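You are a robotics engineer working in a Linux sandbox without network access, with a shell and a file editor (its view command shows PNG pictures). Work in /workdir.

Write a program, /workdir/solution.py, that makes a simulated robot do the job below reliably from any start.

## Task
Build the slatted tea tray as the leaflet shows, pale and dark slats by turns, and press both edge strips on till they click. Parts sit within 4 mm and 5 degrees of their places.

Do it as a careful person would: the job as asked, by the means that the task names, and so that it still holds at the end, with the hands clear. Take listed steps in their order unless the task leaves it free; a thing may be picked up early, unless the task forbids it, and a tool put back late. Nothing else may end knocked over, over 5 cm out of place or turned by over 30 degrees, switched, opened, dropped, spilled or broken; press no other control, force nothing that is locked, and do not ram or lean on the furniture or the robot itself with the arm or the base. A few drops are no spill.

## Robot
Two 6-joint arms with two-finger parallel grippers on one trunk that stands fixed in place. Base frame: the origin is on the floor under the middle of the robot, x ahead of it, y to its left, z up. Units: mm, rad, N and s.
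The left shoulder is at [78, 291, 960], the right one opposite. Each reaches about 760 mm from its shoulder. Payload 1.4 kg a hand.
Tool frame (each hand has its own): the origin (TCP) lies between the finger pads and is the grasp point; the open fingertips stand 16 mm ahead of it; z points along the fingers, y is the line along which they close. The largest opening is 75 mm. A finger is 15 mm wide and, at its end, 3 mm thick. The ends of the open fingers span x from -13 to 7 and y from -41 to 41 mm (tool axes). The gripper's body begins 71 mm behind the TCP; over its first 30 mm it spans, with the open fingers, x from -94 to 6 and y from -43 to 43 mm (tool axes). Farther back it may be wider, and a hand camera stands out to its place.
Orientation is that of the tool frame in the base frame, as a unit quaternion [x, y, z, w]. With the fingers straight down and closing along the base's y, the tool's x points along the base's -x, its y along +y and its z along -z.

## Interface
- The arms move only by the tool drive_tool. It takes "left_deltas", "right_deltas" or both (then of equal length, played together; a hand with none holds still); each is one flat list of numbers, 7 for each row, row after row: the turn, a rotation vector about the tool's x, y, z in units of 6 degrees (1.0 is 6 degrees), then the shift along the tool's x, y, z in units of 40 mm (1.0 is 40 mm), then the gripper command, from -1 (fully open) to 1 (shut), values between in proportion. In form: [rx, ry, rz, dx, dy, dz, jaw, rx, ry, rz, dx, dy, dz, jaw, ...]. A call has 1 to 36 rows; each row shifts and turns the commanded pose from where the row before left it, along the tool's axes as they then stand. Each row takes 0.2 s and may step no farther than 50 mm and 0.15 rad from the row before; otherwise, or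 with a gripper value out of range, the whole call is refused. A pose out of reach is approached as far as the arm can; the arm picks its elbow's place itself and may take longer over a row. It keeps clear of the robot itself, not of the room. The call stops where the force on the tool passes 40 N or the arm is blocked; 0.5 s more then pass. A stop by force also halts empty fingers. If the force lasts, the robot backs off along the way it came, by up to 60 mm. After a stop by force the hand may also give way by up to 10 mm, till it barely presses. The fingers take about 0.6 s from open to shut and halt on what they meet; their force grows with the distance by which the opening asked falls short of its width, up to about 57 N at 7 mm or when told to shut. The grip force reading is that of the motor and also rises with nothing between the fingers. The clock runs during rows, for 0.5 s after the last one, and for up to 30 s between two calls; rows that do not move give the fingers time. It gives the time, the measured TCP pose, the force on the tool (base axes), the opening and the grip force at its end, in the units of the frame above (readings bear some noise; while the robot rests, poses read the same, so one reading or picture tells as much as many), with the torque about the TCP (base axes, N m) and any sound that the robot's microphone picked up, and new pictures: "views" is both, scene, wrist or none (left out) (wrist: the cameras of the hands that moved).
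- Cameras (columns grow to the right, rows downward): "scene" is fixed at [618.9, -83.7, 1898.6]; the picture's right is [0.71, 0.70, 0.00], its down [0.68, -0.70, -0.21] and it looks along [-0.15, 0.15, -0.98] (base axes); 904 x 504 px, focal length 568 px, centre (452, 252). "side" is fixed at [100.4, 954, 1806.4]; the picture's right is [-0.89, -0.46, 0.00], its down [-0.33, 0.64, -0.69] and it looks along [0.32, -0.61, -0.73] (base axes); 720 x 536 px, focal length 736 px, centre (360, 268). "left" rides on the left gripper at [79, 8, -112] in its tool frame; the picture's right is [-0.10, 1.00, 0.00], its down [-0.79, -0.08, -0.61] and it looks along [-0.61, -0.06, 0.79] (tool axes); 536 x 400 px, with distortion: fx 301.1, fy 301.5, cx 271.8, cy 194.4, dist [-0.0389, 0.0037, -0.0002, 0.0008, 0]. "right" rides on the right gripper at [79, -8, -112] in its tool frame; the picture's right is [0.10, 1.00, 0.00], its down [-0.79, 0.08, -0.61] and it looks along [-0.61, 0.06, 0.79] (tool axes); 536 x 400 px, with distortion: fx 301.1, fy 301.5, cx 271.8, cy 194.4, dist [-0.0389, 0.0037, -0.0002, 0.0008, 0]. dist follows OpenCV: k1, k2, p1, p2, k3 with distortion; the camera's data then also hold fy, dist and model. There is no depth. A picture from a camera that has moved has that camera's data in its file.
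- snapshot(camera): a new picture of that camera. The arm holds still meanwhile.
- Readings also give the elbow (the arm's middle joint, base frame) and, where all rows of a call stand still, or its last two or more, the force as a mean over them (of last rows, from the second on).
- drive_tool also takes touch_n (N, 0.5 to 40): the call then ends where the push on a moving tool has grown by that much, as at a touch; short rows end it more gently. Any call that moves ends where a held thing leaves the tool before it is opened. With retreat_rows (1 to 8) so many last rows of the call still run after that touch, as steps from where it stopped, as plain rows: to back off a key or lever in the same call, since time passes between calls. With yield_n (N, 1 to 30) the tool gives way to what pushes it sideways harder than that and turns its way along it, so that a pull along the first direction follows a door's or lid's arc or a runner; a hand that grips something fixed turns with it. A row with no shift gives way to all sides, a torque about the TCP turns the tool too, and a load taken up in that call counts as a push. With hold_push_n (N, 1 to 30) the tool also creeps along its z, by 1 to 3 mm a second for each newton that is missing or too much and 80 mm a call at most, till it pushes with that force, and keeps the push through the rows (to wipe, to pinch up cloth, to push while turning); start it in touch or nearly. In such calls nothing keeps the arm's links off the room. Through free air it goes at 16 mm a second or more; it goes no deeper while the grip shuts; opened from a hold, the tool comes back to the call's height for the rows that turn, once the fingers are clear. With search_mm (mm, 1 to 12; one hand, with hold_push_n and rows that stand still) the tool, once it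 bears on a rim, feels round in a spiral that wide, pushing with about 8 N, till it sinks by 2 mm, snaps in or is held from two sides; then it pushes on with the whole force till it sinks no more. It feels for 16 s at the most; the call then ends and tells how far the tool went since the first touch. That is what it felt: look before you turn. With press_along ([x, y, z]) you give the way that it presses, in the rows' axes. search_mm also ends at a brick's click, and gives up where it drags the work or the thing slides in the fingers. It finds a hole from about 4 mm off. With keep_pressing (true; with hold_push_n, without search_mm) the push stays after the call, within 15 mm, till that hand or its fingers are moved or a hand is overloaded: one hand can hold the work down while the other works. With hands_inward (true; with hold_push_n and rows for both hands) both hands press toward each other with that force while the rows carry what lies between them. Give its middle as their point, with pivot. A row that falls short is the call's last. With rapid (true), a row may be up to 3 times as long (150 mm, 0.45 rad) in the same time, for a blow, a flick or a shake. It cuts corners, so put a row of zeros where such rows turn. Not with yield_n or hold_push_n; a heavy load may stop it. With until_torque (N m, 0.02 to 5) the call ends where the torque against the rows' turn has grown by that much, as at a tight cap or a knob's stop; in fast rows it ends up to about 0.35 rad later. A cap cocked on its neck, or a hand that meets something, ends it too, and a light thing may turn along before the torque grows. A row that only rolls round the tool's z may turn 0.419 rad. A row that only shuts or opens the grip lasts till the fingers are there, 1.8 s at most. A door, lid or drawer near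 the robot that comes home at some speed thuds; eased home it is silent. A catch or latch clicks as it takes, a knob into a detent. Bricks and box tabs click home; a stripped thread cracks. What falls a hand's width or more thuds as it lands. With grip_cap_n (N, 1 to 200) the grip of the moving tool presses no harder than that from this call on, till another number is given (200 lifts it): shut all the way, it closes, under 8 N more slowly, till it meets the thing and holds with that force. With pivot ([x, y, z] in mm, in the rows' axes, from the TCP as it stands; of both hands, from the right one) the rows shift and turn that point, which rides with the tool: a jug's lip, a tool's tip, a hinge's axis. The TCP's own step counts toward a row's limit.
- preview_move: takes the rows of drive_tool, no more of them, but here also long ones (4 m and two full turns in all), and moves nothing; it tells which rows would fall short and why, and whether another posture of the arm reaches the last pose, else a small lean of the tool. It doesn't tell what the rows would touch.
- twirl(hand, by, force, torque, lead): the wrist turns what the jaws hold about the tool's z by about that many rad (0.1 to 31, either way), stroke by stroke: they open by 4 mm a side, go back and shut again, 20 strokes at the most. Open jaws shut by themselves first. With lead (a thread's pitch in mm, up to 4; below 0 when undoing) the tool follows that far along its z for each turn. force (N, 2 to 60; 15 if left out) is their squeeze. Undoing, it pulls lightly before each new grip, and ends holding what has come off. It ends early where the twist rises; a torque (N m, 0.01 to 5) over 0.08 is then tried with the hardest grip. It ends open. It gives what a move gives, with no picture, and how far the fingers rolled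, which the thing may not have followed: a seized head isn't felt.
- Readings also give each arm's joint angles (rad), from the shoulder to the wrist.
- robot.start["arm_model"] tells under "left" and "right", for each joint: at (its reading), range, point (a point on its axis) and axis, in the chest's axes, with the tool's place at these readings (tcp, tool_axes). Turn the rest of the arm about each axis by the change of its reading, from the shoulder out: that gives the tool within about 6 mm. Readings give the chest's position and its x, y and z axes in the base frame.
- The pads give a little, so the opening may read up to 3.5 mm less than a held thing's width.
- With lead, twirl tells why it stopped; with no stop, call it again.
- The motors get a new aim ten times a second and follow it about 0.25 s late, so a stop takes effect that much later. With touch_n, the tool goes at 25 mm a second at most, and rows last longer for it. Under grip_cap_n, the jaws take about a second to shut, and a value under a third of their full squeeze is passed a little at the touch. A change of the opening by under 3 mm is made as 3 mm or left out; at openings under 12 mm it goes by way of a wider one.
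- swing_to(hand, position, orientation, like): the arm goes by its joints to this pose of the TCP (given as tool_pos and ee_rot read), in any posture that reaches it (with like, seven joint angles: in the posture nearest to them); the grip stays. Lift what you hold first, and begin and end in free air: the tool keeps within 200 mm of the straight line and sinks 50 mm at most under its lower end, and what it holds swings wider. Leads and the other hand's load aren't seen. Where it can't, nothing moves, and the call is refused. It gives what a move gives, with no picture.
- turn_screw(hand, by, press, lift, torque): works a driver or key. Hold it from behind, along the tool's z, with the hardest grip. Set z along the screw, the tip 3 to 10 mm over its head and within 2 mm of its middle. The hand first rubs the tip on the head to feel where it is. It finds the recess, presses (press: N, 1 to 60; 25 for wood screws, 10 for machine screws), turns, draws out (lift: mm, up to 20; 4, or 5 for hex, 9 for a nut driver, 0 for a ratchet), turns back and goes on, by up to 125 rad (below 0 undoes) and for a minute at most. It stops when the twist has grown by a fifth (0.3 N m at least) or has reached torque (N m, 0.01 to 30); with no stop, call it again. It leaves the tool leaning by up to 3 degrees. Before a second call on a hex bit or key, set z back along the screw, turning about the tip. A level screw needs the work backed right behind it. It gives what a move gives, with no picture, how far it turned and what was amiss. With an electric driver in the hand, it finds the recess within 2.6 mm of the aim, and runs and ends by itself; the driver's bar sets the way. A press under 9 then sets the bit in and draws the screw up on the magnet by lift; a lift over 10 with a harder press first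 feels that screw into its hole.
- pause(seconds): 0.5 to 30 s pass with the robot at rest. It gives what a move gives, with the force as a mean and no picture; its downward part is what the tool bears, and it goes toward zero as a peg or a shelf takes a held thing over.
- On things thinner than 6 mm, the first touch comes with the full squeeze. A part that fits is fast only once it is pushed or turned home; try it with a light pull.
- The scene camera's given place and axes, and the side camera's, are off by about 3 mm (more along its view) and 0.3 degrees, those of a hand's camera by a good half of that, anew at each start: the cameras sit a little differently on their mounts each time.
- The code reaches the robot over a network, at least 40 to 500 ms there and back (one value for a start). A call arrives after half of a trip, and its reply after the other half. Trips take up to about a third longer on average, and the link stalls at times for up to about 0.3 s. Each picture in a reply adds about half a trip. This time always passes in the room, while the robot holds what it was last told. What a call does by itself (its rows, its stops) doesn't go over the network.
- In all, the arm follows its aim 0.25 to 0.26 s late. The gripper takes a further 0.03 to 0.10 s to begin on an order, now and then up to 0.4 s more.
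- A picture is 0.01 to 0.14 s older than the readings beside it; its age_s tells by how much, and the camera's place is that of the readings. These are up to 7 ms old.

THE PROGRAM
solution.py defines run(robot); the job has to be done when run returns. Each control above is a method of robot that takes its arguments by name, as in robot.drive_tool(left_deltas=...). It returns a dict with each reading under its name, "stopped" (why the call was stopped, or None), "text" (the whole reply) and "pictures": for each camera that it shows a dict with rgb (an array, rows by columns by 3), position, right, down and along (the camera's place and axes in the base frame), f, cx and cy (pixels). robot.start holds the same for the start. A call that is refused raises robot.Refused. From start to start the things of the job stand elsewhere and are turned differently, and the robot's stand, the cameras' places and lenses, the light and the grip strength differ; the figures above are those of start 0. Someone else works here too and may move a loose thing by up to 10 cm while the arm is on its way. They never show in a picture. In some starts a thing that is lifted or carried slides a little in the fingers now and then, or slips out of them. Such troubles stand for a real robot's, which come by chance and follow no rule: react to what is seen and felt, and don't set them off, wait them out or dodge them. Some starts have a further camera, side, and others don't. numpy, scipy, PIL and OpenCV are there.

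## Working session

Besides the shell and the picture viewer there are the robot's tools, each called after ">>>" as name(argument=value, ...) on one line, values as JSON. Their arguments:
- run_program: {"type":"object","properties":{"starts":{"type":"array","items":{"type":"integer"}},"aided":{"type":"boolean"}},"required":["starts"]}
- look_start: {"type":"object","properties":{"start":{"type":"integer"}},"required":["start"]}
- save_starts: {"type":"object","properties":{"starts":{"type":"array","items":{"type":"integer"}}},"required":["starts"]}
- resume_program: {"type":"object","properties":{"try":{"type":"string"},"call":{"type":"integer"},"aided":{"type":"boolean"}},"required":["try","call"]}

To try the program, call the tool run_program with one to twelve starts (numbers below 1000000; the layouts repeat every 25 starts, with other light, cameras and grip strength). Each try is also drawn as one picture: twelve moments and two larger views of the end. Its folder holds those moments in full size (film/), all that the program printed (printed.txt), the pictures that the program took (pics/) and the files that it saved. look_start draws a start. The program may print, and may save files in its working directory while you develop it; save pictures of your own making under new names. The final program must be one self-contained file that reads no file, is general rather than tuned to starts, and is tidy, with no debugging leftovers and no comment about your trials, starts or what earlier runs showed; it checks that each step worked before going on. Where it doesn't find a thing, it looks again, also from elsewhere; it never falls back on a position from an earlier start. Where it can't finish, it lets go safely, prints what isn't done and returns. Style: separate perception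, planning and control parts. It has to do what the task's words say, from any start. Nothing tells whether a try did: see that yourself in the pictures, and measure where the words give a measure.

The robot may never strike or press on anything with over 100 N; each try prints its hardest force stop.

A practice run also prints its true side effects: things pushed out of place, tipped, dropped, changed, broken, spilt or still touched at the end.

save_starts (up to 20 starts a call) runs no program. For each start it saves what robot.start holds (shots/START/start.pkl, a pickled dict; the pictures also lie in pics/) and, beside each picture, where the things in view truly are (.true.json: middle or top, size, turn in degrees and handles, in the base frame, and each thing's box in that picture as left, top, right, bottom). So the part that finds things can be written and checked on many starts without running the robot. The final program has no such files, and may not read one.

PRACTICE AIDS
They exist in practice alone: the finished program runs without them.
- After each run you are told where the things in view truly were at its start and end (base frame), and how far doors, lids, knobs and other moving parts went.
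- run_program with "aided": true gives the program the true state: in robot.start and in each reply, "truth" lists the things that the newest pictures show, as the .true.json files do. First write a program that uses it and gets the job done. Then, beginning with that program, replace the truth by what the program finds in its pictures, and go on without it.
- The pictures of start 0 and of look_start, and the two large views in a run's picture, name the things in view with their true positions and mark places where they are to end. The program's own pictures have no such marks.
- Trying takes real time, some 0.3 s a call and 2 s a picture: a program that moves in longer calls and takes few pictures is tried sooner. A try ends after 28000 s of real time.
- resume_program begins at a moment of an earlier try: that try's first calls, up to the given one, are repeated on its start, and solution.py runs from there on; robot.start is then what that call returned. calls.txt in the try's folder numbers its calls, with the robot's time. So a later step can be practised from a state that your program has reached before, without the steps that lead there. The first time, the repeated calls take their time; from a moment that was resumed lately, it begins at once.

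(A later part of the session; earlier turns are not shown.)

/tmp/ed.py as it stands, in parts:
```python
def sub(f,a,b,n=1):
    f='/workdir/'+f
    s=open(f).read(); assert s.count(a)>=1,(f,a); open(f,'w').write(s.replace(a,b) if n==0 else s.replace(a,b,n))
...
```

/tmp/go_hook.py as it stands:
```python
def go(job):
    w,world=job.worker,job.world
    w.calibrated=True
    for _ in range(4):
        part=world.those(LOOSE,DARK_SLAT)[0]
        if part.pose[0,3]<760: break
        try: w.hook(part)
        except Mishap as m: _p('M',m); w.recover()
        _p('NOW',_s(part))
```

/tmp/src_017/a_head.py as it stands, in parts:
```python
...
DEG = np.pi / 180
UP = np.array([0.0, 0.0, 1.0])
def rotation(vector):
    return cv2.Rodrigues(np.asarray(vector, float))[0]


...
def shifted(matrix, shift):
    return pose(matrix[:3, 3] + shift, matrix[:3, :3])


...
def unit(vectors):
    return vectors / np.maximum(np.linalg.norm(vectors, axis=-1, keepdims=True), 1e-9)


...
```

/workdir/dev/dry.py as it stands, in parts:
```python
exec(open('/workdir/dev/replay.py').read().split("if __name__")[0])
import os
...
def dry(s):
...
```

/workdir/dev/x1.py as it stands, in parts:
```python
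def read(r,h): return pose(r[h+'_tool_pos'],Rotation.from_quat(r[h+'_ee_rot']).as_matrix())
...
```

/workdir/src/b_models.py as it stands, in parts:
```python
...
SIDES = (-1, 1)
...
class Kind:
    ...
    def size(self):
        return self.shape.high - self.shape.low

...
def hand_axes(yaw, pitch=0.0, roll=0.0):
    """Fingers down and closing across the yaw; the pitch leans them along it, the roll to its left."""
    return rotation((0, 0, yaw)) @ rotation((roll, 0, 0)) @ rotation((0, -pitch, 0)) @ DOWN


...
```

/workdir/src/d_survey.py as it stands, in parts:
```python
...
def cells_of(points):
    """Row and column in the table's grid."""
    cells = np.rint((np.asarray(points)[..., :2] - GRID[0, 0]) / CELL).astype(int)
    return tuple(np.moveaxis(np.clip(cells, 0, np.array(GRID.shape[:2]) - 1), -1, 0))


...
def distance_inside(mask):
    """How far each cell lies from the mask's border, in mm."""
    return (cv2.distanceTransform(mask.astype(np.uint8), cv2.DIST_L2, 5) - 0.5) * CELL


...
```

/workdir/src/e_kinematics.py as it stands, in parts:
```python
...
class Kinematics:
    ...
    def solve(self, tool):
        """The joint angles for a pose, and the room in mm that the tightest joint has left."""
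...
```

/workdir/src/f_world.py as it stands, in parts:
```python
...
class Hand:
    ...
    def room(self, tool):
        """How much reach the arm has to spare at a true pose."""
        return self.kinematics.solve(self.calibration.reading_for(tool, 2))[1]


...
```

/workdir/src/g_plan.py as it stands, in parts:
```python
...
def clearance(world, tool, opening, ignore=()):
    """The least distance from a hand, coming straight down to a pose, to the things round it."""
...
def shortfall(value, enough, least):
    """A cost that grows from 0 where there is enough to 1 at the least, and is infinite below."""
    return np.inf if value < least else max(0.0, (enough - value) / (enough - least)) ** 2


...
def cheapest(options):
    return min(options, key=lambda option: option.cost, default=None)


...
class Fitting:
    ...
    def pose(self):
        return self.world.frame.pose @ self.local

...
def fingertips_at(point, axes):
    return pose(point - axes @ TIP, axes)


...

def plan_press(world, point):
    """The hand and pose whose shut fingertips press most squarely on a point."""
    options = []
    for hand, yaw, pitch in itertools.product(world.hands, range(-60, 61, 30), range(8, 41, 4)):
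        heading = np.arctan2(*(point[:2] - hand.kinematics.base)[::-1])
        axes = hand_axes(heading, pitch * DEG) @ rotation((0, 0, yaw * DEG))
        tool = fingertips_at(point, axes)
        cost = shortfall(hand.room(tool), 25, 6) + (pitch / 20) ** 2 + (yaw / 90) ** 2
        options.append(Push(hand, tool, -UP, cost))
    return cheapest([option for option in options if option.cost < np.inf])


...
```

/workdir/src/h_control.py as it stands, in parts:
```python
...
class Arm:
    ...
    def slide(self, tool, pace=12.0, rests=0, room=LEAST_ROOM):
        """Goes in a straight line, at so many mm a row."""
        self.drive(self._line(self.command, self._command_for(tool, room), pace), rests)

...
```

```bash
cd /workdir && sed -n 1,95p src/e_kinematics.py; sed -n 1,235p src/h_control.py
```

```text
# ======================================================================================
# Planning: an arm's kinematics, and how far its hand truly lies from its readings
# ======================================================================================

def angle_about(axis, start, end):
    return np.arctan2(np.linalg.det([axis, start, end]), start @ end - (axis @ start) * (axis @ end))


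class Kinematics:
    """A base swing, three parallel joints and a two-joint wrist, from the robot's own arm model."""

    def __init__(self, model, chest):
        used = [k for k, axis in enumerate(model["axis"]) if np.any(axis)]
        self.at, self.limits = np.array(model["at"])[used], np.array(model["range"])[used]
        self.axes, self.points = unit(np.array(model["axis"])[used]), np.array(model["point"])[used] + chest
        tool_axes = Rotation.from_matrix(np.transpose(model["tool_axes"])).as_matrix()
        self.rest = pose(np.add(model["tcp"], chest), tool_axes)
        self.wrist = self.points[5] + self.axes[5] * ((self.points[4] - self.points[5]) @ self.axes[5])
        self.base = self.points[0, :2]
        self.links = np.diff(self.points[1:4], axis=0)
        self.lengths = np.linalg.norm(self.links, axis=1)
        self.straight_elbow = self.at[2] - angle_about(self.axes[1], *self.links)

    def solve(self, tool):
        """The joint angles for a pose, and the room in mm that the tightest joint has left."""
        base, shoulder, _, wrist_hinge = self.points[:4]
        swing_axis, hinge, _, _, side_axis, roll_axis = self.axes
        move = tool @ inverse(self.rest)
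        wrist = transform(move, self.wrist) - base
        swing = angle_about(swing_axis, self.wrist - base, wrist)
        back = rotation(-swing * swing_axis)
        turned = back @ move[:3, :3]
        side = np.arcsin(np.clip(hinge @ turned @ roll_axis, -1, 1)) - np.arcsin(hinge @ roll_axis)
        side *= np.sign(np.linalg.det([hinge, side_axis, roll_axis]))
        sideways = rotation(side * side_axis)
        tilt = angle_about(hinge, sideways @ roll_axis, turned @ roll_axis)
        tilted = rotation(tilt * hinge)
        roll = angle_about(roll_axis, side_axis, (tilted @ sideways).T @ turned @ side_axis)
        span = base + back @ wrist - tilted @ (self.wrist - wrist_hinge) - shoulder
        cosine = (span @ span - self.lengths @ self.lengths) / (2 * self.lengths.prod())
        bend = np.arccos(np.clip(cosine, -1, 1)) - angle_about(hinge, *self.links)
        lift = angle_about(hinge, self.links[0] + rotation(bend * hinge) @ self.links[1], span)
        joints = wrap(self.at + (swing, lift, bend, tilt - lift - bend, side, roll))
        to_limits = min((joints - self.limits[:, 0]).min(), (self.limits[:, 1] - joints).min())
        return joints, min(self.lengths.sum() - np.linalg.norm(span), 100 * (to_limits - 0.1))

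    def frames(self, joints):
        """The joints' axes and points at these angles."""
        move, axes, points = np.eye(4), [], []
        for axis, point, angle in zip(self.axes, self.points, joints - self.at):
            axes.append(move[:3, :3] @ axis)
            points.append(transform(move, point))
            turn = rotation(angle * axis)
            move = move @ pose(point - turn @ point, turn)
        return np.array(axes), np.array(points)

    def polar(self, tool):
        """A pose as heading, radius and height about the arm's base, and the hand's three angles."""
        x, y = tool[:2, 3] - self.base
        heading, (yaw, pitch, roll) = np.arctan2(y, x), hand_angles(tool[:3, :3])
        return np.array([heading, np.hypot(x, y), tool[2, 3], wrap(yaw - heading), pitch, roll])

    def from_polar(self, heading, radius, z, yaw, pitch=0.0, roll=0.0):
        position = np.r_[self.base + radius * np.array([np.cos(heading), np.sin(heading)]), z]
        return pose(position, hand_axes(heading + yaw, pitch, roll))

    def within_reach(self, tool, room):
        """The pose itself, or the nearest in or out along the radius that leaves this room, or else any."""
        outward = np.r_[unit(tool[:2, 3] - self.base), 0]
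        for least, shift in itertools.product((room, 0.5, -8, -15), sorted(np.arange(-200, 100, 2.0), key=abs)):
            if self.solve(shifted(tool, shift * outward))[1] >= least:
                return shifted(tool, shift * outward)
        return None


class Calibration:
    """Learns the true tool pose from the hand camera: a Kalman filter over the arm's faults.

    These are the joints' offsets, scales and play, the seat of the base and of the tool, and a
    remainder that holds only near the place where it was seen.
    """

    REMAINDER = spread(1.0, 0.25)
    PER_LOOK = spread(0.6, 0.15)

    def __init__(self, kinematics, reading):
        self.kinematics, self.reading = kinematics, reading
        sigma = np.r_[np.repeat((2.5, 0.7), 6) * DEG, np.array([0.15, 0.03, 0.08, 0.05, 0.08, 0.1]) * DEG,
                      spread(10, 1), spread(3, 1.5), self.REMAINDER]
        self.faults, self.covariance = np.zeros(len(sigma)), np.diag(sigma ** 2)
        self.play = np.zeros(6)

    def follow(self, reading):


# ======================================================================================
# Control: moving one arm
# ======================================================================================

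class Mishap(Exception):
    """A step did not turn out as it should."""


class Impasse(Exception):
    """The job cannot go on."""


def eased(count):
    """Shares of a way, for a move that starts and ends gently."""
    shares = np.arange(1, count + 1) / count
    return shares * shares * (3 - 2 * shares)


def miss_between(actual, wanted):
    """The shift and the turn, in base axes, from one pose to another."""
    return np.r_[wanted[:3, 3] - actual[:3, 3], rotation_vector(wanted[:3, :3] @ actual[:3, :3].T)]


def nudged(matrix, miss):
    return pose(matrix[:3, 3] + miss[:3], rotation(miss[3:]) @ matrix[:3, :3])


class Arm:
    """Moves a hand to true poses. The trim makes up for what friction and load keep it short by."""

    LEAST_ROOM, CALM_ROOM = 2.5, 7.0    # of reach; a nearly straight arm sways

    def __init__(self, robot, world, hand):
        self.robot, self.world, self.hand = robot, world, hand
        self.command, self.trim, self.jaw = hand.reading, np.zeros(6), -1.0
        self.force, self.heard, self.overstretched = np.zeros(3), "", False

    def drive(self, commands, rests=0):
        """Sends the commanded pose through these, and then rests so many rows."""
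        rows = []
        for command in commands:
            step = step_between(self.command, command)
            count = int(max(np.linalg.norm(step[:3]) / 46, np.linalg.norm(step[3:]) / 0.14)) + 1
            for _ in range(count):
                step = step_between(self.command, command) / count
                rows.append([*step[3:] / (6 * DEG), *step[:3] / 40, self.jaw])
                self.command, count = self.command @ step_pose(step), count - 1
        rows += [[0] * 6 + [self.jaw]] * rests
        self.heard = ""
        for first in range(0, len(rows), 36):
            deltas = [float(number) for row in rows[first:first + 36] for number in row]
            self._call(self.robot.drive_tool, **{self.hand.name + "_deltas": deltas}, views="none")
            if self.overstretched:
                raise Mishap(f"the {self.hand.name} elbow has passed through straight")

    def _call(self, control, **arguments):
        """Uses a control of the robot, takes in its readings, and raises a mishap if anything is amiss."""
        hand = self.hand
        try:
            reply = control(**arguments)
        except self.robot.Refused as refusal:
            self.command = hand.reading
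            raise Mishap(f"{hand.name} arm: {refusal}") from refusal
        hand.note(hand.reading_in(reply))
        self.overstretched = reply[hand.name + "_joint angles"][3] < hand.kinematics.straight_elbow - 2 * DEG
        hand.opening, self.force = reply[hand.name + "_opening"], np.array(reply[hand.name + "_wrist_force"])
        self.heard += str(reply.get("heard") or "")
        trouble = reply["stopped"] or ("out of reach" if "out of reach" in reply["text"] else None)
        if trouble:
            self.command, self.trim = hand.reading, np.zeros(6)
        if hand.load and ("left the tool" in reply["text"] or hand.opening < hand.load.kind.grip_width - 5):
            trouble = f"the {hand.load.kind.name} slipped out"
            hand.drop_load()
        if trouble:
            raise Mishap(f"{hand.name} arm: {trouble}")

    def set_opening(self, opening):
        """The fingers go there with the next move."""
        self.jaw = float(np.clip(1 - opening / 37.5, -1, 1))

    def open_to(self, opening):
        self.set_opening(opening)
        self.drive([], rests=3)

    def _reachable(self, command, room=LEAST_ROOM):
        command = self.hand.kinematics.within_reach(command, room)
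        if command is None:
            raise Mishap(f"the {self.hand.name} arm cannot reach")
        return command

    def _command_for(self, tool, room=LEAST_ROOM):
        return self._reachable(nudged(self.hand.calibration.reading_for(tool), self.trim), room)

    def _line(self, start, end, pace):
        step = step_between(start, end)
        count = int(np.ceil(max(np.linalg.norm(step[:3]) / pace, np.linalg.norm(step[3:]) / 0.06, 1)))
        return [self._reachable(blend(start, end, share)) for share in eased(count + (count > 1))]

    def slide(self, tool, pace=12.0, rests=0, room=LEAST_ROOM):
        """Goes in a straight line, at so many mm a row."""
        self.drive(self._line(self.command, self._command_for(tool, room), pace), rests)

    def _raised(self, tool, floor=CLEAR_Z):
        """The pose, lifted if need be till the hand and its load are over a height."""
        return shifted(tool, max(0, floor - transform(tool, self.hand.outline())[:, 2].min()) * UP)

    def rise(self):
        self.slide(self._raised(self.hand.pose), pace=16)

    def _way_to(self, tool, floor):
        """Commands that rise over a height, swing round the arm's base, and come down toward a pose."""
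        kinematics, calibration = self.hand.kinematics, self.hand.calibration
        lifted, commands = self._raised(self.hand.pose, floor), []
        if lifted[2, 3] > self.hand.pose[2, 3] + 4:
            commands = self._line(self.command, self._command_for(lifted), 16)
        over, goal = (self._reachable(calibration.reading_for(self._raised(tool, z)), self.CALM_ROOM)
                      for z in (floor, CLEAR_Z))
        start, end = kinematics.polar(commands[-1] if commands else self.command), kinematics.polar(over)
        way = np.abs(end - start)
        count = int(max(np.linalg.norm(way[:3] * (500, 1, 1)) / 28, np.linalg.norm(way[3:]) / 0.085)) + 3
        commands += [self._reachable(kinematics.from_polar(*(start + share * (end - start))), self.CALM_ROOM)
                     for share in eased(count)]
        return commands + (self._line(over, goal, 16) if over[2, 3] > goal[2, 3] + 1 else [])

    def _brushes_foreign_things(self, commands):
        outline = self.hand.outline()
        points = np.vstack([transform(self.hand.calibration.true_pose(command), outline) for command in commands])
        return grown(self.world.foreign, 12)[cells_of(points[points[:, 2] < HIGH_Z])].any()

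    def travel(self, tool):
        """Goes over to a pose, or to over it if it lies low; by a high way if other things stand near."""
        commands = self._way_to(tool, CLEAR_Z)
        if self._brushes_foreign_things(commands):
            commands = self._way_to(tool, HIGH_Z)
        self.trim = np.zeros(6)
        self.drive(commands, rests=1)
        miss = miss_between(self.hand.reading, self.command)
        if np.linalg.norm(miss[:3]) > 11 or np.linalg.norm(miss[3:]) > 2 * DEG:
            self.command = self.hand.reading

    def settle(self, tool, shift=1.0, turn=0.4 * DEG, tries=4, upright=2.0, gain=0.8):
        """Trims the command till the hand is at the pose. Height and tilt count less by upright."""
        for attempt in range(tries + 1):
            miss = miss_between(self.hand.pose, tool)
            weighed = miss / (1, 1, upright, upright, upright, 1)
            if np.linalg.norm(weighed[:3]) < shift and np.linalg.norm(weighed[3:]) < turn:
                return True
            if attempt < tries:
                self.drive(self._line(self.command, self._reachable(nudged(self.command, gain * miss)), 10))
                self.trim = miss_between(self.hand.calibration.reading_for(tool), self.command)
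        return False

    @property
    def lag(self):
        """How far the hand stands over its command."""
        return self.hand.reading[2, 3] - self.command[2, 3]

    def steer(self, tool):
        """Trims toward a pose that lies no higher than the hand, without ever drawing the command up."""
        miss = 0.7 * miss_between(self.hand.pose, tool)
        miss[2] = min(miss[2] * 1.2, 0)
        self.drive(self._line(self.command, self._reachable(nudged(self.command, miss)), 5))
        self.trim = miss_between(self.hand.reading, self.command)
        self.trim[2] = np.clip(self.trim[2], -4.5, -2)

    def follow(self, tools):
        """Goes through these poses, one a row."""
        self.drive([self._command_for(tool) for tool in tools])

    def ease(self):
        """Takes the push off a hand that has been lowered onto something."""
        self.drive([shifted(self.command, max(0, self.lag - 4) * UP)])

    def relax(self):
        """Brings the command back to where the hand is, so that it stops pushing."""
        self.trim = np.zeros(6)
        self.drive(self._line(self.command, self.hand.reading, 10))

    def _swing(self, goal):
        self._call(self.robot.swing_to, hand=self.hand.name, position=goal[:3, 3].tolist(),
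                   orientation=Rotation.from_matrix(goal[:3, :3]).as_quat().tolist())
        self.command = self.hand.reading

    def bend_elbow(self):
        """An overstretched elbow has to come back when the hand rises with its wrist bent to the stop."""
        kinematics = self.hand.kinematics
        self._swing(self._reachable(shifted(self.hand.reading, 120 * UP), 30))
        if self.overstretched:
            self._swing(kinematics.from_polar(kinematics.polar(self.hand.reading)[0], 400, 960, 0))

    def picture(self):
        """A picture of the hand's camera, once the arm is still."""
        hand = self.hand
        for _ in range(4):
            picture = self.robot.snapshot(camera=hand.name)["pictures"][hand.name]
            reading = camera_pose(picture) @ inverse(hand.mount)
            moved = np.linalg.norm((reading - hand.reading)[:3, 3])
            hand.note(reading)
            if moved < 1.0:
                break
        return picture
```

```bash
cd /workdir && sed -n 356,394p src/g_plan.py; grep -n "\.shift\b" src/*.py dev/trace.py dev/dry.py
```

```text
@dataclass
class Push:
    """The shut fingertips go down at one pose and then along the table by a shift."""

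    hand: Hand
    tool: np.ndarray
    shift: np.ndarray
    cost: float


def plan_hook(world, part):
    """A push that brings a part which lies beyond any grasp nearer: from behind it, or else on its end."""
    hand = min(world.hands, key=lambda hand: np.linalg.norm(part.pose[:2, 3] - hand.kinematics.base))
    out = np.r_[part.pose[:2, 3] - hand.kinematics.base, 0]
    along, across = (part.pose[:3, k] * np.sign(part.pose[:3, k] @ out) for k in (0, 1))
    length, width = part.kind.size[:2] / 2
    radius, out = np.linalg.norm(out), unit(out)
    slant = along @ out
    spots = ((0, np.clip(radius - 460, 50, 130), 6 * slant ** 2), (0.35, 80, 1.5), (0.75, 60, 2))
    pushes = [(-share * length * along + (width + behind) * across, -unit(across + out), reach, cost + extra)
              for behind, extra in ((11, 0), (7, 0.6), (4, 1.5)) for share, reach, cost in spots]
    pushes += [(end * (length + 14) * along + aside * across, -unit(end * along + 0.4 * across), 50,
                7 - aside / 4 + end * slant) for end in SIDES for aside in (8, 5, 2, -2)]
    on_table, options = distance_inside(world.table) > 30, []
    pushes = [push for push in pushes if on_table[cells_of(part.pose[:3, 3] + push[1] * push[2])]]
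    for (offset, way, reach, cost), lean, spin in itertools.product(pushes, range(10, 62, 3), (-85, 85)):
        point = part.pose[:3, 3] + offset + 4.5 * UP
        heading = np.arctan2(*(point[:2] - hand.kinematics.base)[::-1])
        tool = fingertips_at(point, hand_axes(heading, lean * DEG) @ rotation((0, 0, spin * DEG)))
        if hand.kinematics.solve(tool)[1] < -25 or way @ tool[:3, 0] < -0.5:
            continue
        cost += shortfall(hand.room(tool), 14, 4) + (lean / 40) ** 2
        if cost < np.inf:
            clear = min(clearance(world, shifted(tool, share * reach * way), 0, [part]) for share in (0, 0.5))
            options.append(Push(hand, tool, reach * way, cost + shortfall(clear, 5, 0)))
    return cheapest([option for option in options if option.cost < np.inf])


src/i_job.py:329:        arm.slide(shifted(tool(-depth), push.shift), pace=6)
src/i_job.py:331:        arm.slide(shifted(hand.pose, -6 * unit(push.shift) + 25 * UP))
dev/trace.py:11:    if isinstance(x,Push): return 'push %s %s %s by %s c%.1f'%(x.hand.name,x.tool[:3,3],np.array(hand_angles(x.tool[:3,:3]))/DEG,x.shift,x.cost)
dev/dry.py:42:        log.append('hook:%s%.1f'%(p.kind.name[:6],push.cost)); p.put(LOOSE,shifted(p.pose,push.shift*0.85),lying(1,1))
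```

```bash
cd /workdir && python3 - <<'EOF'
import sys; sys.path.insert(0,'/workdir/dev')
from ed import *
s=open('src/g_plan.py').read()
a=s.index('@dataclass\nclass Push:'); b=s.index('def plan_press')
new='''@dataclass
class Push:
    """The shut fingertips go down at one pose and then along the table, through these shifts from it."""

    hand: Hand
    tool: np.ndarray
    shifts: list
    cost: float


def plan_hook(world, part):
    """A push that brings a part which lies beyond any grasp nearer.

    It goes from behind the part. Where the arm is too short for that, it bears on one end and
    draws that end round by friction.
    """
    hand = min(world.hands, key=lambda hand: np.linalg.norm(part.pose[:2, 3] - hand.kinematics.base))
    out = np.r_[part.pose[:2, 3] - hand.kinematics.base, 0]
    along, across = (part.pose[:3, k] * np.sign(part.pose[:3, k] @ out) for k in (0, 1))
    length, width = part.kind.size[:2] / 2
    radius, out = np.linalg.norm(out), unit(out)
    slant = along @ out
    spots = ((0, np.clip(radius - 460, 50, 130), 6 * slant ** 2), (0.35, 80, 1.5), (0.75, 60, 2))
    pushes = [(-share * length * along + (width + behind) * across, [-reach * unit(across + out)], cost + extra)
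              for behind, extra in ((11, 0), (7, 0.6), (4, 1.5)) for share, reach, cost in spots]
    pushes += [(end * (length + 14) * along, [-28 * end * along, -50 * end * along - 30 * across], 6 + end * slant)
               for end in SIDES]
    on_table, options = distance_inside(world.table) > 30, []
    pushes = [push for push in pushes if on_table[cells_of(part.pose[:3, 3] + push[1][-1])]]
    for (offset, shifts, cost), lean, spin in itertools.product(pushes, range(10, 62, 3), (-85, 85)):
        point = part.pose[:3, 3] + offset + 4.5 * UP
        heading = np.arctan2(*(point[:2] - hand.kinematics.base)[::-1])
        tool = fingertips_at(point, hand_axes(heading, lean * DEG) @ rotation((0, 0, spin * DEG)))
        if hand.kinematics.solve(tool)[1] < -25 or unit(shifts[-1]) @ tool[:3, 0] < -0.5:
            continue
        cost += shortfall(hand.room(tool), 14, 4) + (lean / 40) ** 2
        if cost < np.inf:
            clear = min(clearance(world, shifted(tool, share * shifts[-1]), 0, [part]) for share in (0, 0.5))
            options.append(Push(hand, tool, shifts, cost + shortfall(clear, 5, 0)))
    return cheapest([option for option in options if option.cost < np.inf])


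'''
s=s[:a]+new+s[b:]
s=s.replace("Push(hand, tool, -UP, cost)","Push(hand, tool, [], cost)")
open('src/g_plan.py','w').write(s)
sub('src/i_job.py','''        arm.slide(shifted(tool(-depth), push.shift), pace=6)
''','''        for shift in push.shifts:
            arm.slide(shifted(tool(-depth), shift), pace=6)
''')
sub('src/i_job.py','-6 * unit(push.shift) + 25','-6 * unit(push.shifts[-1]) + 25')
sub('dev/trace.py','x.shift,x.cost','x.shifts[-1:],x.cost')
sub('dev/dry.py','push.shift*0.85','push.shifts[-1]*0.85')
EOF
python3 dev/mkres.py 037_start72 91 /tmp/go_hook.py
```

```text
2475 lines
```

>>> resume_program(try="037_start72", call=487)

```text
start 72: the program ran to its end; ended at 817 s after 38 calls; force stops 0; side effects: none; picture: runs/040_start72/film.png
truly, at the start (base frame, mm): tea tray frame middle [572.0, 61.0, 775.0], turned -90.0 degrees; drip pan middle [462.0, 394.0, 751.0], turned 5.0 degrees; notched bearer middle [521.0, 287.0, 750.0], turned -1.0 degrees; notched bearer middle [529.0, 242.0, 750.0], turned 2.0 degrees; pale slat middle [333.0, -220.0, 746.0], turned -97.0 degrees; dark slat middle [554.0, -219.0, 746.0], turned -88.0 degrees; pale slat middle [397.0, -255.0, 746.0], turned -84.0 degrees; dark slat middle [645.0, -155.0, 746.0], turned 140.0 degrees; pale slat middle [454.0, -230.0, 746.0], turned -93.0 degrees; dark slat middle [795.0, -273.0, 746.0], turned 83.0 degrees; pale slat middle [500.0, -255.0, 746.0], turned 87.0 degrees; edge strip middle [337.0, 33.0, 746.0], turned -94.0 degrees; edge strip middle [421.0, 17.0, 746.0], turned -101.0 degrees
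truly, at the end (base frame, mm): tea tray frame middle [432.0, 52.0, 775.0], turned -89.0 degrees; drip pan middle [433.0, 51.0, 763.0], turned -89.0 degrees; notched bearer middle [472.0, 53.0, 786.0], turned -89.0 degrees; notched bearer middle [392.0, 50.0, 786.0], turned -89.0 degrees; pale slat middle [431.0, 14.0, 794.0], turned -179.0 degrees; dark slat middle [432.0, -23.0, 794.0], turned 1.0 degrees; pale slat middle [433.0, -60.0, 794.0], turned 1.0 degrees; dark slat middle [431.0, 52.0, 794.0], turned -179.0 degrees; pale slat middle [430.0, 88.0, 794.0], turned -178.0 degrees; dark slat middle [762.0, -242.0, 746.0], turned 68.0 degrees; pale slat middle [429.0, 162.0, 794.0], turned 1.0 degrees; edge strip middle [491.0, 423.0, 746.0], turned 0.0 degrees; edge strip middle [513.0, 353.0, 746.0], turned 0.0 degrees; short upright middle [457.0, 530.0, 790.0], turned -90.0 degrees; short upright middle [457.0, 590.0, 790.0], turned -90.0 degrees; short upright middle [457.0, 650.0, 790.0], turned -90.0 degrees
```

```bash
cd /workdir && cut -c1-170 runs/040_start72/trace.txt | grep -v SURVEY
```

```text
 738.0 #1  hook dark slat(792.2 -280.2 740.0|83.1)
 738.0 #1   push right [ 768.6 -361.9  753. ] [-85.6   7.9  57.7] by [array([-23.8,  53.2,  -0. ])] c8.0
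 739.5 #2   . r [ 768.5 -363.4  836.6] e [-0.3 -1.7 -1.5] [ 0.1  0.1 -0.3] F [-1.5  0.4  1.1] o0.0 
 739.5 #3   LOOK 1 ok r[ 0.1 -1.1 -0.6][ 0.1  0.1 -0.1] M100 
 742.3 #4   . r [ 766.4 -363.9  786.8] e [-2.4 -1.8 -1.2] [-0.   0.4 -0.4] F [-0.3  0.   0.6] o0.0 
 742.3 #5   LOOK 2 ok r[-0.4 -0.3  0.7][ 0.4 -0.   0.1] M99 
 744.4 #6   . r [ 768.  -364.6  772.2] e [-0.8 -3.2  1.2] [-0.   0.1 -0.6] F [ 0.3 -0.4  0.8] o0.0 
 745.3 #7   . r [ 767.4 -363.5  767.2] e [-1.9 -3.1 -2.8] [ 0.   0.2 -0.7] F [-5.2 -0.4 -1.1] o0.0 
 746.1 #8   . r [ 769.2 -363.3  771.1] e [-1.1 -4.1 -1.8] [ 0.   0.1 -0.8] F [ 6.8 -1.5 -2.3] o0.0 
 748.5 #9   . r [ 772.3 -363.5  750.5] e [ 1.8 -4.9  9.1] [-0.1 -0.8 -0.6] F [-6.5  0.3  3. ] o0.0 
 750.3 #10   . r [ 776.4 -346.4  750.5] e [  2.7 -13.5   9.1] [-0.4 -1.2 -1.4] F [-1.5 -1.   1.5] o0.0 
 752.5 #11   . r [ 755.  -320.6  750.4] e [  8.4 -14.8   9.4] [-0.5 -2.5 -2.1] F [ 4.5 -2.8 -1.1] o0.0 
 754.1 #12   . r [ 754.8 -320.9  758.8] e [ -4.4   0.  -13. ] [ 0.2  1.1 -0.5] F [ 1.9  0.2 -1.8] o0.0 
 754.1 #12   survey
 759.5 #13    . l [178.7 520.  989.3] e [ 1.5 -1.1 -0.8] [-0.5  0.  -0.2] F [-0.7 -1.7 -1.5] o74.6 
 766.7 #14    . r [ 177.3 -518.6  988. ] e [-0.3  1.6 -2. ] [ 0.1  0.1 -0.7] F [ 1.2 -1.7  0.6] o0.0 
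 766.7 #15  NOW dark slat(787.9 -273.9 740.0|78.4)
 766.7 #15  hook dark slat(787.9 -273.9 740.0|78.4)
 766.7 #15   push right [ 782.1 -328.2  752.3] [-82.    8.9  60.6] by [array([-59.8,   5. ,   0. ])] c5.5
 775.1 #16   . r [ 780.7 -335.8  835.3] e [-1.3 -4.2 -2.1] [-0.   0.4 -0.3] F [-4.9  0.6  0.7] o0.0 
 775.1 #17   LOOK 3 ok r[ 0.1  0.8 -0.4][-0.1  0.   0. ] M100 
 775.1 #17   MISHAP the dark slat is not where it was
 775.1 #17  M the dark slat is not where it was
 775.1 #17  recover
 776.1 #18   . l [179.4 519.8 988.7] e [ 1.1 -0.4 -0.6] [-0.2  0.  -0.3] F [1.  2.8 1.7] o74.6 
 776.9 #19   . l [179.5 519.8 988. ] e [ 0.2  0.  -0.7] [-0.2  0.1  0.1] F [0.3 0.5 0. ] o74.6 
 777.7 #20   . r [ 780.9 -336.4  833.6] e [-0.4 -2.4 -2.3] [ 0.2  0.  -0.2] F [-6.3  0.7  1.2] o0.0 
 778.5 #21   . r [ 781.2 -337.1  833.9] e [ 0.3 -1.9 -3.1] [ 0.1  0.1 -0.3] F [ 1.2 -0.3 -0.3] o0.0 
 778.5 #21   survey
 784.9 #22    . r [ 177.5 -518.5  987.7] e [ 0.1  2.3 -2. ] [ 0.1  0.  -0.7] F [ 0.3 -1.6  0. ] o0.0 
 784.9 #23  NOW dark slat(792.9 -251.7 740.0|78.5)
 784.9 #23  hook dark slat(792.9 -251.7 740.0|78.5)
 784.9 #23   push right [ 784.1 -305.9  752.3] [-80.2   8.9  60.6] by [array([-59.9,   4.1,   0. ])] c6.6
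 792.2 #24   . r [ 784.2 -315.   835.3] e [ 0.1 -5.6 -2.1] [-0.3  0.1 -0.5] F [-17.5   0.6   3.4] o0.0 
 792.2 #25   LOOK 4 ok r[ 0.1  0.8 -0.3][0. 0. 0.] M100 
 795.0 #26   . r [ 781.9 -311.   783.9] e [-2.1 -5.1 -3.3] [-0.2  0.6 -0.8] F [-4.  -0.4  1.7] o0.0 
 795.0 #27   LOOK 5 ok r[ 0.  -0.5  0.6][0.4 0.  0.1] M100 
 796.9 #28   . r [ 785.1 -311.1  771. ] e [ 1.  -5.3  0.6] [-0.1  0.1 -0.8] F [-0.3 -0.7  1. ] o0.0 
 797.6 #29   . r [ 784.2 -310.   768.8] e [ 0.8 -8.2 -1.3] [-0.1  0.1 -1.2] F [ 8.1 -0.3 -0.9] o0.0 
 798.4 #30   . r [ 782.7 -305.1  766.3] e [-0.6 -6.4 -4.9] [ 0.1  0.6 -0.9] F [-6.5  0.3  1.2] o0.0 
 799.2 #31   . r [ 783.5 -305.4  767.7] e [-0.7 -6.2 -6.5] [ 0.1  0.6 -0.9] F [-8.6  0.5  4.4] o0.0 
 801.6 #32   . r [ 791.3 -305.8  758.7] e [ 7.  -6.6 18.1] [-0.1 -2.5 -0.8] F [-5.1  0.1  3.7] o0.0  room4/4 q [-4.7 93.8  0.  27.7 -5.5 85.6 86.2]
 803.0 #33   . r [ 794.2 -305.8  758.2] e [ 9.8 -6.5 23.6] [-0.1 -3.6 -0.8] F [-4.8  0.3  4.6] o0.0  room3/2 q [-4.7 96.1  0.  24.  -5.1 85.5 86.3]
 804.5 #34   . r [ 794.9 -305.6  758.2] e [12.4 -6.7 29.2] [-0.  -4.5 -0.7] F [2.1 0.  2.5] o0.0  room3/2 q [-4.7 96.3  0.  24.4 -6.7 85.5 86.3]
 807.2 #35   . r [ 741.4 -301.7  758.9] e [17.  -6.8 30.9] [-0.1 -6.1 -0.9] F [ 7.6 -0.4  0.5] o0.0 
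 809.1 #36   . r [ 743.6 -300.   768.2] e [ -3.7  -4.2 -11.7] [ 0.   1.2 -0.9] F [ 2.5 -0.6 -2.8] o0.0 
 809.1 #36   survey
 816.5 #37    . r [ 178.8 -519.4  987.9] e [ 0.3  0.6 -2.3] [ 0.2  0.2 -0.7] F [ 2.2 -1.1  1.3] o0.0 
 816.5 #38  NOW dark slat(754.3 -262.5 740.0|68.1)
```

```bash
cd /workdir && python3 - <<'EOF'
import sys; sys.path.insert(0,'/workdir/dev')
from ed import *
s=open('src/g_plan.py').read()
a=s.index('@dataclass\nclass Push:'); b=s.index('def plan_press')
new='''@dataclass
class Push:
    """The shut fingertips go down at one pose and then along the table by a shift."""

    hand: Hand
    tool: np.ndarray
    shift: np.ndarray
    cost: float


def plan_hook(world, part):
    """A push that brings a part which lies beyond any grasp nearer: from behind it, or else on its end.

    At full stretch the fingertips may land on the part's far edge, as pressing down carries them past it.
    """
    hand = min(world.hands, key=lambda hand: np.linalg.norm(part.pose[:2, 3] - hand.kinematics.base))
    out = np.r_[part.pose[:2, 3] - hand.kinematics.base, 0]
    along, across = (part.pose[:3, k] * np.sign(part.pose[:3, k] @ out) for k in (0, 1))
    length, width = part.kind.size[:2] / 2
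    radius, out = np.linalg.norm(out), unit(out)
    slant = along @ out
    spots = ((0, np.clip(radius - 460, 50, 130), 6 * slant ** 2), (0.35, 80, 1.5), (0.75, 60, 2))
    pushes = [(-share * length * along + (width + behind) * across, -unit(across + out), reach, cost + extra)
              for behind, extra in ((11, 0), (7, 0.6), (4, 1.5), (1, 3), (-2, 4.5)) for share, reach, cost in spots]
    pushes += [(end * (length + 14) * along - 2 * across, -unit(end * along + 0.6 * across), 55, 9 + end * slant)
               for end in SIDES]
    on_table, options = distance_inside(world.table) > 30, []
    pushes = [push for push in pushes if on_table[cells_of(part.pose[:3, 3] + push[1] * push[2])]]
    for (offset, way, reach, cost), lean, spin in itertools.product(pushes, range(10, 62, 3), (-85, 85)):
        point = part.pose[:3, 3] + offset + 4.5 * UP
        heading = np.arctan2(*(point[:2] - hand.kinematics.base)[::-1])
        tool = fingertips_at(point, hand_axes(heading, lean * DEG) @ rotation((0, 0, spin * DEG)))
        if hand.kinematics.solve(tool)[1] < -25 or way @ tool[:3, 0] < -0.5:
            continue
        cost += shortfall(hand.room(tool), 14, 4) + (lean / 40) ** 2
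        if cost < np.inf:
            clear = min(clearance(world, shifted(tool, share * reach * way), 0, [part]) for share in (0, 0.5))
            options.append(Push(hand, tool, reach * way, cost + shortfall(clear, 5, 0)))
    return cheapest([option for option in options if option.cost < np.inf])


'''
s=s[:a]+new+s[b:]
s=s.replace("Push(hand, tool, [], cost)","Push(hand, tool, -UP, cost)")
open('src/g_plan.py','w').write(s)
sub('src/i_job.py','''        for shift in push.shifts:
            arm.slide(shifted(tool(-depth), shift), pace=6)
''','''        arm.slide(shifted(tool(-depth), push.shift), pace=6)
''')
sub('src/i_job.py','-6 * unit(push.shifts[-1]) + 25','-6 * unit(push.shift) + 25')
sub('dev/trace.py','x.shifts[-1:],x.cost','x.shift,x.cost')
sub('dev/dry.py','push.shifts[-1]*0.85','push.shift*0.85')
EOF
python3 dev/mkres.py 037_start72 91 /tmp/go_hook.py
```

```text
2473 lines
```

>>> resume_program(try="037_start72", call=487)

```text
start 72: the program ran to its end; ended at 769 s after 16 calls; force stops 0; side effects: none; picture: runs/041_start72/film.png
truly, at the start (base frame, mm): tea tray frame middle [572.0, 61.0, 775.0], turned -90.0 degrees; drip pan middle [462.0, 394.0, 751.0], turned 5.0 degrees; notched bearer middle [521.0, 287.0, 750.0], turned -1.0 degrees; notched bearer middle [529.0, 242.0, 750.0], turned 2.0 degrees; pale slat middle [333.0, -220.0, 746.0], turned -97.0 degrees; dark slat middle [554.0, -219.0, 746.0], turned -88.0 degrees; pale slat middle [397.0, -255.0, 746.0], turned -84.0 degrees; dark slat middle [645.0, -155.0, 746.0], turned 140.0 degrees; pale slat middle [454.0, -230.0, 746.0], turned -93.0 degrees; dark slat middle [795.0, -273.0, 746.0], turned 83.0 degrees; pale slat middle [500.0,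 -255.0, 746.0], turned 87.0 degrees; edge strip middle [337.0, 33.0, 746.0], turned -94.0 degrees; edge strip middle [421.0, 17.0, 746.0], turned -101.0 degrees
truly, at the end (base frame, mm): tea tray frame middle [432.0, 52.0, 775.0], turned -89.0 degrees; drip pan middle [433.0, 51.0, 763.0], turned -89.0 degrees; notched bearer middle [472.0, 53.0, 786.0], turned -89.0 degrees; notched bearer middle [392.0, 50.0, 786.0], turned -89.0 degrees; pale slat middle [431.0, 14.0, 794.0], turned -179.0 degrees; dark slat middle [432.0, -23.0, 794.0], turned 1.0 degrees; pale slat middle [433.0, -60.0, 794.0], turned 1.0 degrees; dark slat middle [431.0, 52.0, 794.0], turned -179.0 degrees; pale slat middle [430.0, 88.0, 794.0], turned -178.0 degrees; dark slat middle [749.0, -267.0, 746.0], turned 83.0 degrees; pale slat middle [429.0, 162.0, 794.0], turned 1.0 degrees; edge strip middle [491.0, 423.0, 746.0], turned 0.0 degrees; edge strip middle [513.0, 353.0, 746.0], turned 0.0 degrees; short upright middle [457.0, 530.0, 790.0], turned -90.0 degrees; short upright middle [457.0, 590.0, 790.0], turned -90.0 degrees; short upright middle [457.0, 650.0, 790.0], turned -90.0 degrees
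```

```bash
cd /workdir && cut -c1-170 runs/041_start72/trace.txt | grep -v SURVEY
```

```text
 737.9 #1  hook dark slat(792.2 -280.2 740.0|83.1)
 737.9 #1   push right [ 781.9 -332.5  752.3] [-82.4   8.9  60.6] by [-59.9   2.8  -0. ] c9.4
 739.5 #2   . r [ 781.3 -341.7  837.3] e [-0.4 -5.9  0.2] [-0.1  0.1 -0.5] F [ 1.8 -0.5  0.8] o0.0 
 739.5 #3   LOOK 1 ok r[-0.1 -1.  -0.4][ 0.2  0.  -0. ] M99 
 742.4 #4   . r [ 780.4 -336.   786.1] e [-1.6 -3.6 -1.2] [ 0.   0.6 -0.6] F [-1.4 -0.1  0.9] o0.0 
 742.4 #5   LOOK 2 ok r[ 0.2 -0.2  0.6][0.4 0.  0.1] M99 
 744.4 #6   . r [ 781.3 -335.7  769.5] e [-0.7 -4.1 -0.8] [ 0.  -0.1 -0.6] F [-2.5 -0.1  1.5] o0.0 
 745.2 #7   . r [ 781.2 -334.9  769.3] e [-1.2 -4.7 -1.6] [ 0.1  0.1 -0.9] F [-0.2 -1.2  0.1] o0.0 
 746.0 #8   . r [ 781.9 -334.1  769.5] e [-1.2 -5.7 -2.2] [ 0.2  0.1 -1.1] F [-14.4   1.3   4.8] o0.0 
 748.4 #9   . r [ 789.7 -335.   759.3] e [ 6.5 -6.7 18.6] [-0.1 -2.4 -1.2] F [-4.8 -0.1  3.2] o0.0  room4/4 q [-6.9 93.2  0.  28.3 -5.  85.9 86.5]
 749.8 #10   . r [ 790.5 -334.6  759.4] e [ 9.2 -6.4 24.4] [-0.1 -3.3 -1. ] F [-1.1  0.2  2.5] o0.0  room4/4 q [-7.  93.4  0.  28.7 -6.5 85.7 86.6]
 751.2 #11   . r [ 792.3 -334.4  758.1] e [11.1 -6.4 29.6] [-0.2 -4.3 -0.8] F [-4.3 -0.8  4.1] o0.0  room3/3 q [-7.  94.9  0.  26.6 -6.9 85.6 86.6]
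 754.0 #12   . r [ 739.5 -328.6  759. ] e [16.1 -4.5 30.7] [-0.1 -5.9 -1. ] F [ 3.8 -0.3  1.2] o0.0 
 755.8 #13   . r [ 743.2 -328.6  769.2] e [ -3.2  -3.3 -10.8] [ 0.1  0.7 -0.6] F [-6.6  0.4  1.3] o0.0 
 755.8 #13   survey
 761.2 #14    . l [177.8 519.4 988.9] e [ 0.6 -1.7 -1.2] [-0.4 -0.1 -0.6] F [-1.5 -1.9 -1.2] o74.6 
 768.5 #15    . r [ 178.5 -518.1  987.4] e [ 0.2  2.1 -2.7] [ 0.1 -0.1 -0.4] F [ 1.5 -1.2  0.6] o0.0 
 768.5 #16  NOW dark slat(747.3 -273.8 740.0|83.0)
```

```bash
cd /workdir && grep -n -B9 -A7 "MISHAP right arm: out" runs/037_start52/trace.txt | cut -c1-420; echo ======; for s in 52 57 42; do grep -n -B4 -A1 "TEXT" runs/037_start$s/trace.txt | grep -v "out of reach" | cut -c1-330; done
```

```text
507- 904.8 #512   . r [ 671.8 -234.1  779.7] e [ 1.5 -5.2  2.8] [-0.1 -0.4 -0.8] F [-1.3 -0.4  0.9] o41.6 
508- 904.8 #513   LOOK 95 ok r[ 0.1 -0.4 -0.2][ 0.  -0.1  0. ] M98 fr23
509- 906.4 #514   . r [ 671.  -229.8  777.2] e [ 1.9 -5.   2.6] [-0.1 -0.4 -0.9] F [-0.8  0.1 -0.1] o41.6 
510- 907.9 #515   . r [ 669.4 -229.8  760.1] e [ 0.4 -5.   1.6] [-0.2  0.1 -0.8] F [ 4.5 -0.9 -0.4] o41.6 
511- 909.3 #516   . r [ 670.9 -229.6  754.5] e [ 1.9 -5.8  7.4] [-0.  -0.3 -0.8] F [-9.5  0.5  3. ] o41.6 
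512- 909.3 #516   tool right [ 0.   0.  -0.5]
513- 910.3 #517   . r [ 671.  -229.8  755.5] e [ 2.2 -5.   4.8] [-0.1 -0.4 -0.7] F [-2.6  0.7 -0.1] o41.6 
514- 911.8 #518   . r [ 671.3 -229.8  755.3] e [ 2.5 -5.   4.6] [-0.1 -0.4 -0.6] F [-5.4  0.1  1.5] o22.8 
515- 918.8 #519    TEXT t: 918.8 | right_tool_pos: [320.3, -122.0, 837.3] | right_joint angles: [0.827, 0.089, 0.0, 2.456, 0.134, 2.204, 0.874] | right hand out of reach, approached as far as the arm can: row 30 (row 30: the arm would meet the robot's body; short by 5.0 mm and 0.017 rad) | right joints allow a turn about the tool's z of: [1.047, 0.0]
516: 918.8 #519    MISHAP right arm: out of reach
517- 918.8 #519  recover
518- 919.7 #520   . l [176.1 521.5 990.3] e [-0.2  0.9  0.3] [ 0.2 -0.   0. ] F [1.6 1.7 0.6] o74.9 
519- 920.7 #521   . l [175.8 521.8 990.5] e [-0.3  0.3  0.2] [-0.  -0.   0.2] F [-0.9 -1.3 -0.3] o74.9 
520- 921.7 #522   . r [ 326.4 -124.4  838.2] e [-0.4  0.5  0. ] [0. 0. 0.] F [ 1.2  0.6 -0.2] o22.8 
521- 922.6 #523   . r [ 325.  -124.6  842.7] e [-1.4 -0.  -1.3] [-0.1  0.   0.2] F [ 3.3  4.2 -3.1] o22.8 
522- 922.6 #523   put_down right
523- 925.2 #524    . r [ 384.5 -136.8  846.3] e [-2.3  1.5  3.6] [-0.2 -0.4 -0.3] F [0.  0.1 0.8] o22.8 
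======
47- 115.4 #48   . l [437.   60.  757.8] e [ 1.3 -1.9  9.8] [ 0.1 -0.5 -0.2] F [-2.6  1.2  6.6] o48.2 
48- 115.4 #48   tool left [0.  0.  0.9]
49- 116.3 #49   . l [437.4  60.1 757.5] e [ 1.9 -1.5  4.6] [ 0.1 -0.5 -0.1] F [ 1.3 -0.4  1.1] o48.2 
50- 117.9 #50   . l [437.1  60.2 757.4] e [ 1.6 -1.3  4.5] [ 0.1 -0.4 -0.2] F [-1.1  0.3  1.9] o29.0 
51: 120.4 #51    TEXT t: 120.4 | left_tool_pos: [424.7, 65.5, 834.7] | left_joint angles: [0.595, 0.778, 0.0, 1.309, 1.014, 1.415, -0.981] | left joints allow a turn about the tool's z of: [1.047, -3.142] | stopped in row 8 (left hand): the held thing left the tool; the commanded pose is now the measured one
52- 120.4 #51    MISHAP left arm: the edge strip slipped out
--
511- 909.3 #516   . r [ 670.9 -229.6  754.5] e [ 1.9 -5.8  7.4] [-0.  -0.3 -0.8] F [-9.5  0.5  3. ] o41.6 
512- 909.3 #516   tool right [ 0.   0.  -0.5]
513- 910.3 #517   . r [ 671.  -229.8  755.5] e [ 2.2 -5.   4.8] [-0.1 -0.4 -0.7] F [-2.6  0.7 -0.1] o41.6 
514- 911.8 #518   . r [ 671.3 -229.8  755.3] e [ 2.5 -5.   4.6] [-0.1 -0.4 -0.6] F [-5.4  0.1  1.5] o22.8 
--
618-1081.2 #619   tool left [ 0.   0.  -0.2]
619-1082.2 #620   . l [485.3 435.7 756.7] e [0.8 0.3 4.3] [ 0.5 -0.1 -0.1] F [ 1.2 -0.2  1.1] o48.2 
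620-1083.7 #621   . l [485.4 435.6 756.6] e [0.9 0.1 4.2] [ 0.5 -0.2 -0.1] F [ 0.6 -0.6  1.6] o29.0 
621-1086.8 #622   . r [ 358.6 -167.1  932.2] e [-2.4  2.5  2.2] [-0.1 -0.7 -0.3] F [-0.4  0.9  0.8] o74.9 
622:1089.2 #623    TEXT t: 1089.2 | left_tool_pos: [477.2, 430.9, 826.5] | left_joint angles: [-0.309, 0.717, 0.0, 1.452, 0.766, 1.496, -0.237] | left joints allow a turn about the tool's z of: [1.745, -2.269] | stopped in row 6 (left hand): the held thing left the tool; the commanded pose is now the measured one
623-1089.2 #623    MISHAP left arm: the edge strip slipped out
170- 336.3 #164   tool left [0.  0.  0.1]
171- 337.3 #165   . l [505.4 180.4 756.6] e [-1.3 -0.4  4.3] [ 0.3  0.3 -0.2] F [ 0.2 -0.3  1.8] o30.0 
172- 339.0 #166   . l [505.7 180.  756.5] e [-1.  -1.   4.2] [ 0.2  0.  -0.2] F [0.3 0.5 1.9] o11.1 
173- 343.4 #167   . r [ 238.2 -271.4  930.1] e [ 2.3 -0.6 -0. ] [-0.2 -0.1 -0.1] F [ 2.1  0.3 -0.1] o75.0 
174: 346.0 #168    TEXT t: 346.0 | left_tool_pos: [518.6, 172.0, 830.0] | left_joint angles: [0.265, 0.995, 0.0, 0.934, 1.105, 1.63, 0.297] | left joints allow a turn about the tool's z of: [2.443, -1.745] | stopped in row 7 (left hand): the held thing left the tool; the commanded pose is now the measured one
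175- 346.0 #168    MISHAP left arm: the bearer slipped out
554- 843.6 #553   . r [ 560.6 -448.3  757.8] e [0.7 0.3 5. ] [-0.3 -0.1 -0. ] F [-3.7  1.8  0.7] o47.9 
555- 845.0 #554   . r [ 561.7 -448.2  756.9] e [1.8 0.5 4. ] [-0.2 -0.3  0.1] F [ 5.1 -0.7  0.1] o29.0 
556- 848.4 #555   . l [358.9 195.  927.8] e [ 1.5 -0.2 -2.1] [0.3 0.2 0.2] F [ 1.9 -0.9 -0.1] o74.6 
557- 848.4 #555   HIGH
558: 850.3 #556    TEXT t: 850.3 | right_tool_pos: [546.5, -454.3, 837.0] | right_joint angles: [-0.305, 0.977, 0.0, 0.941, 0.967, 1.492, -0.318] | right joints allow a turn about the tool's z of: [2.443, -1.745] | stopped in row 7 (right hand): the held thing left the tool; the commanded pose is now the measured one
559- 850.3 #556    MISHAP right arm: the edge strip slipped out
```

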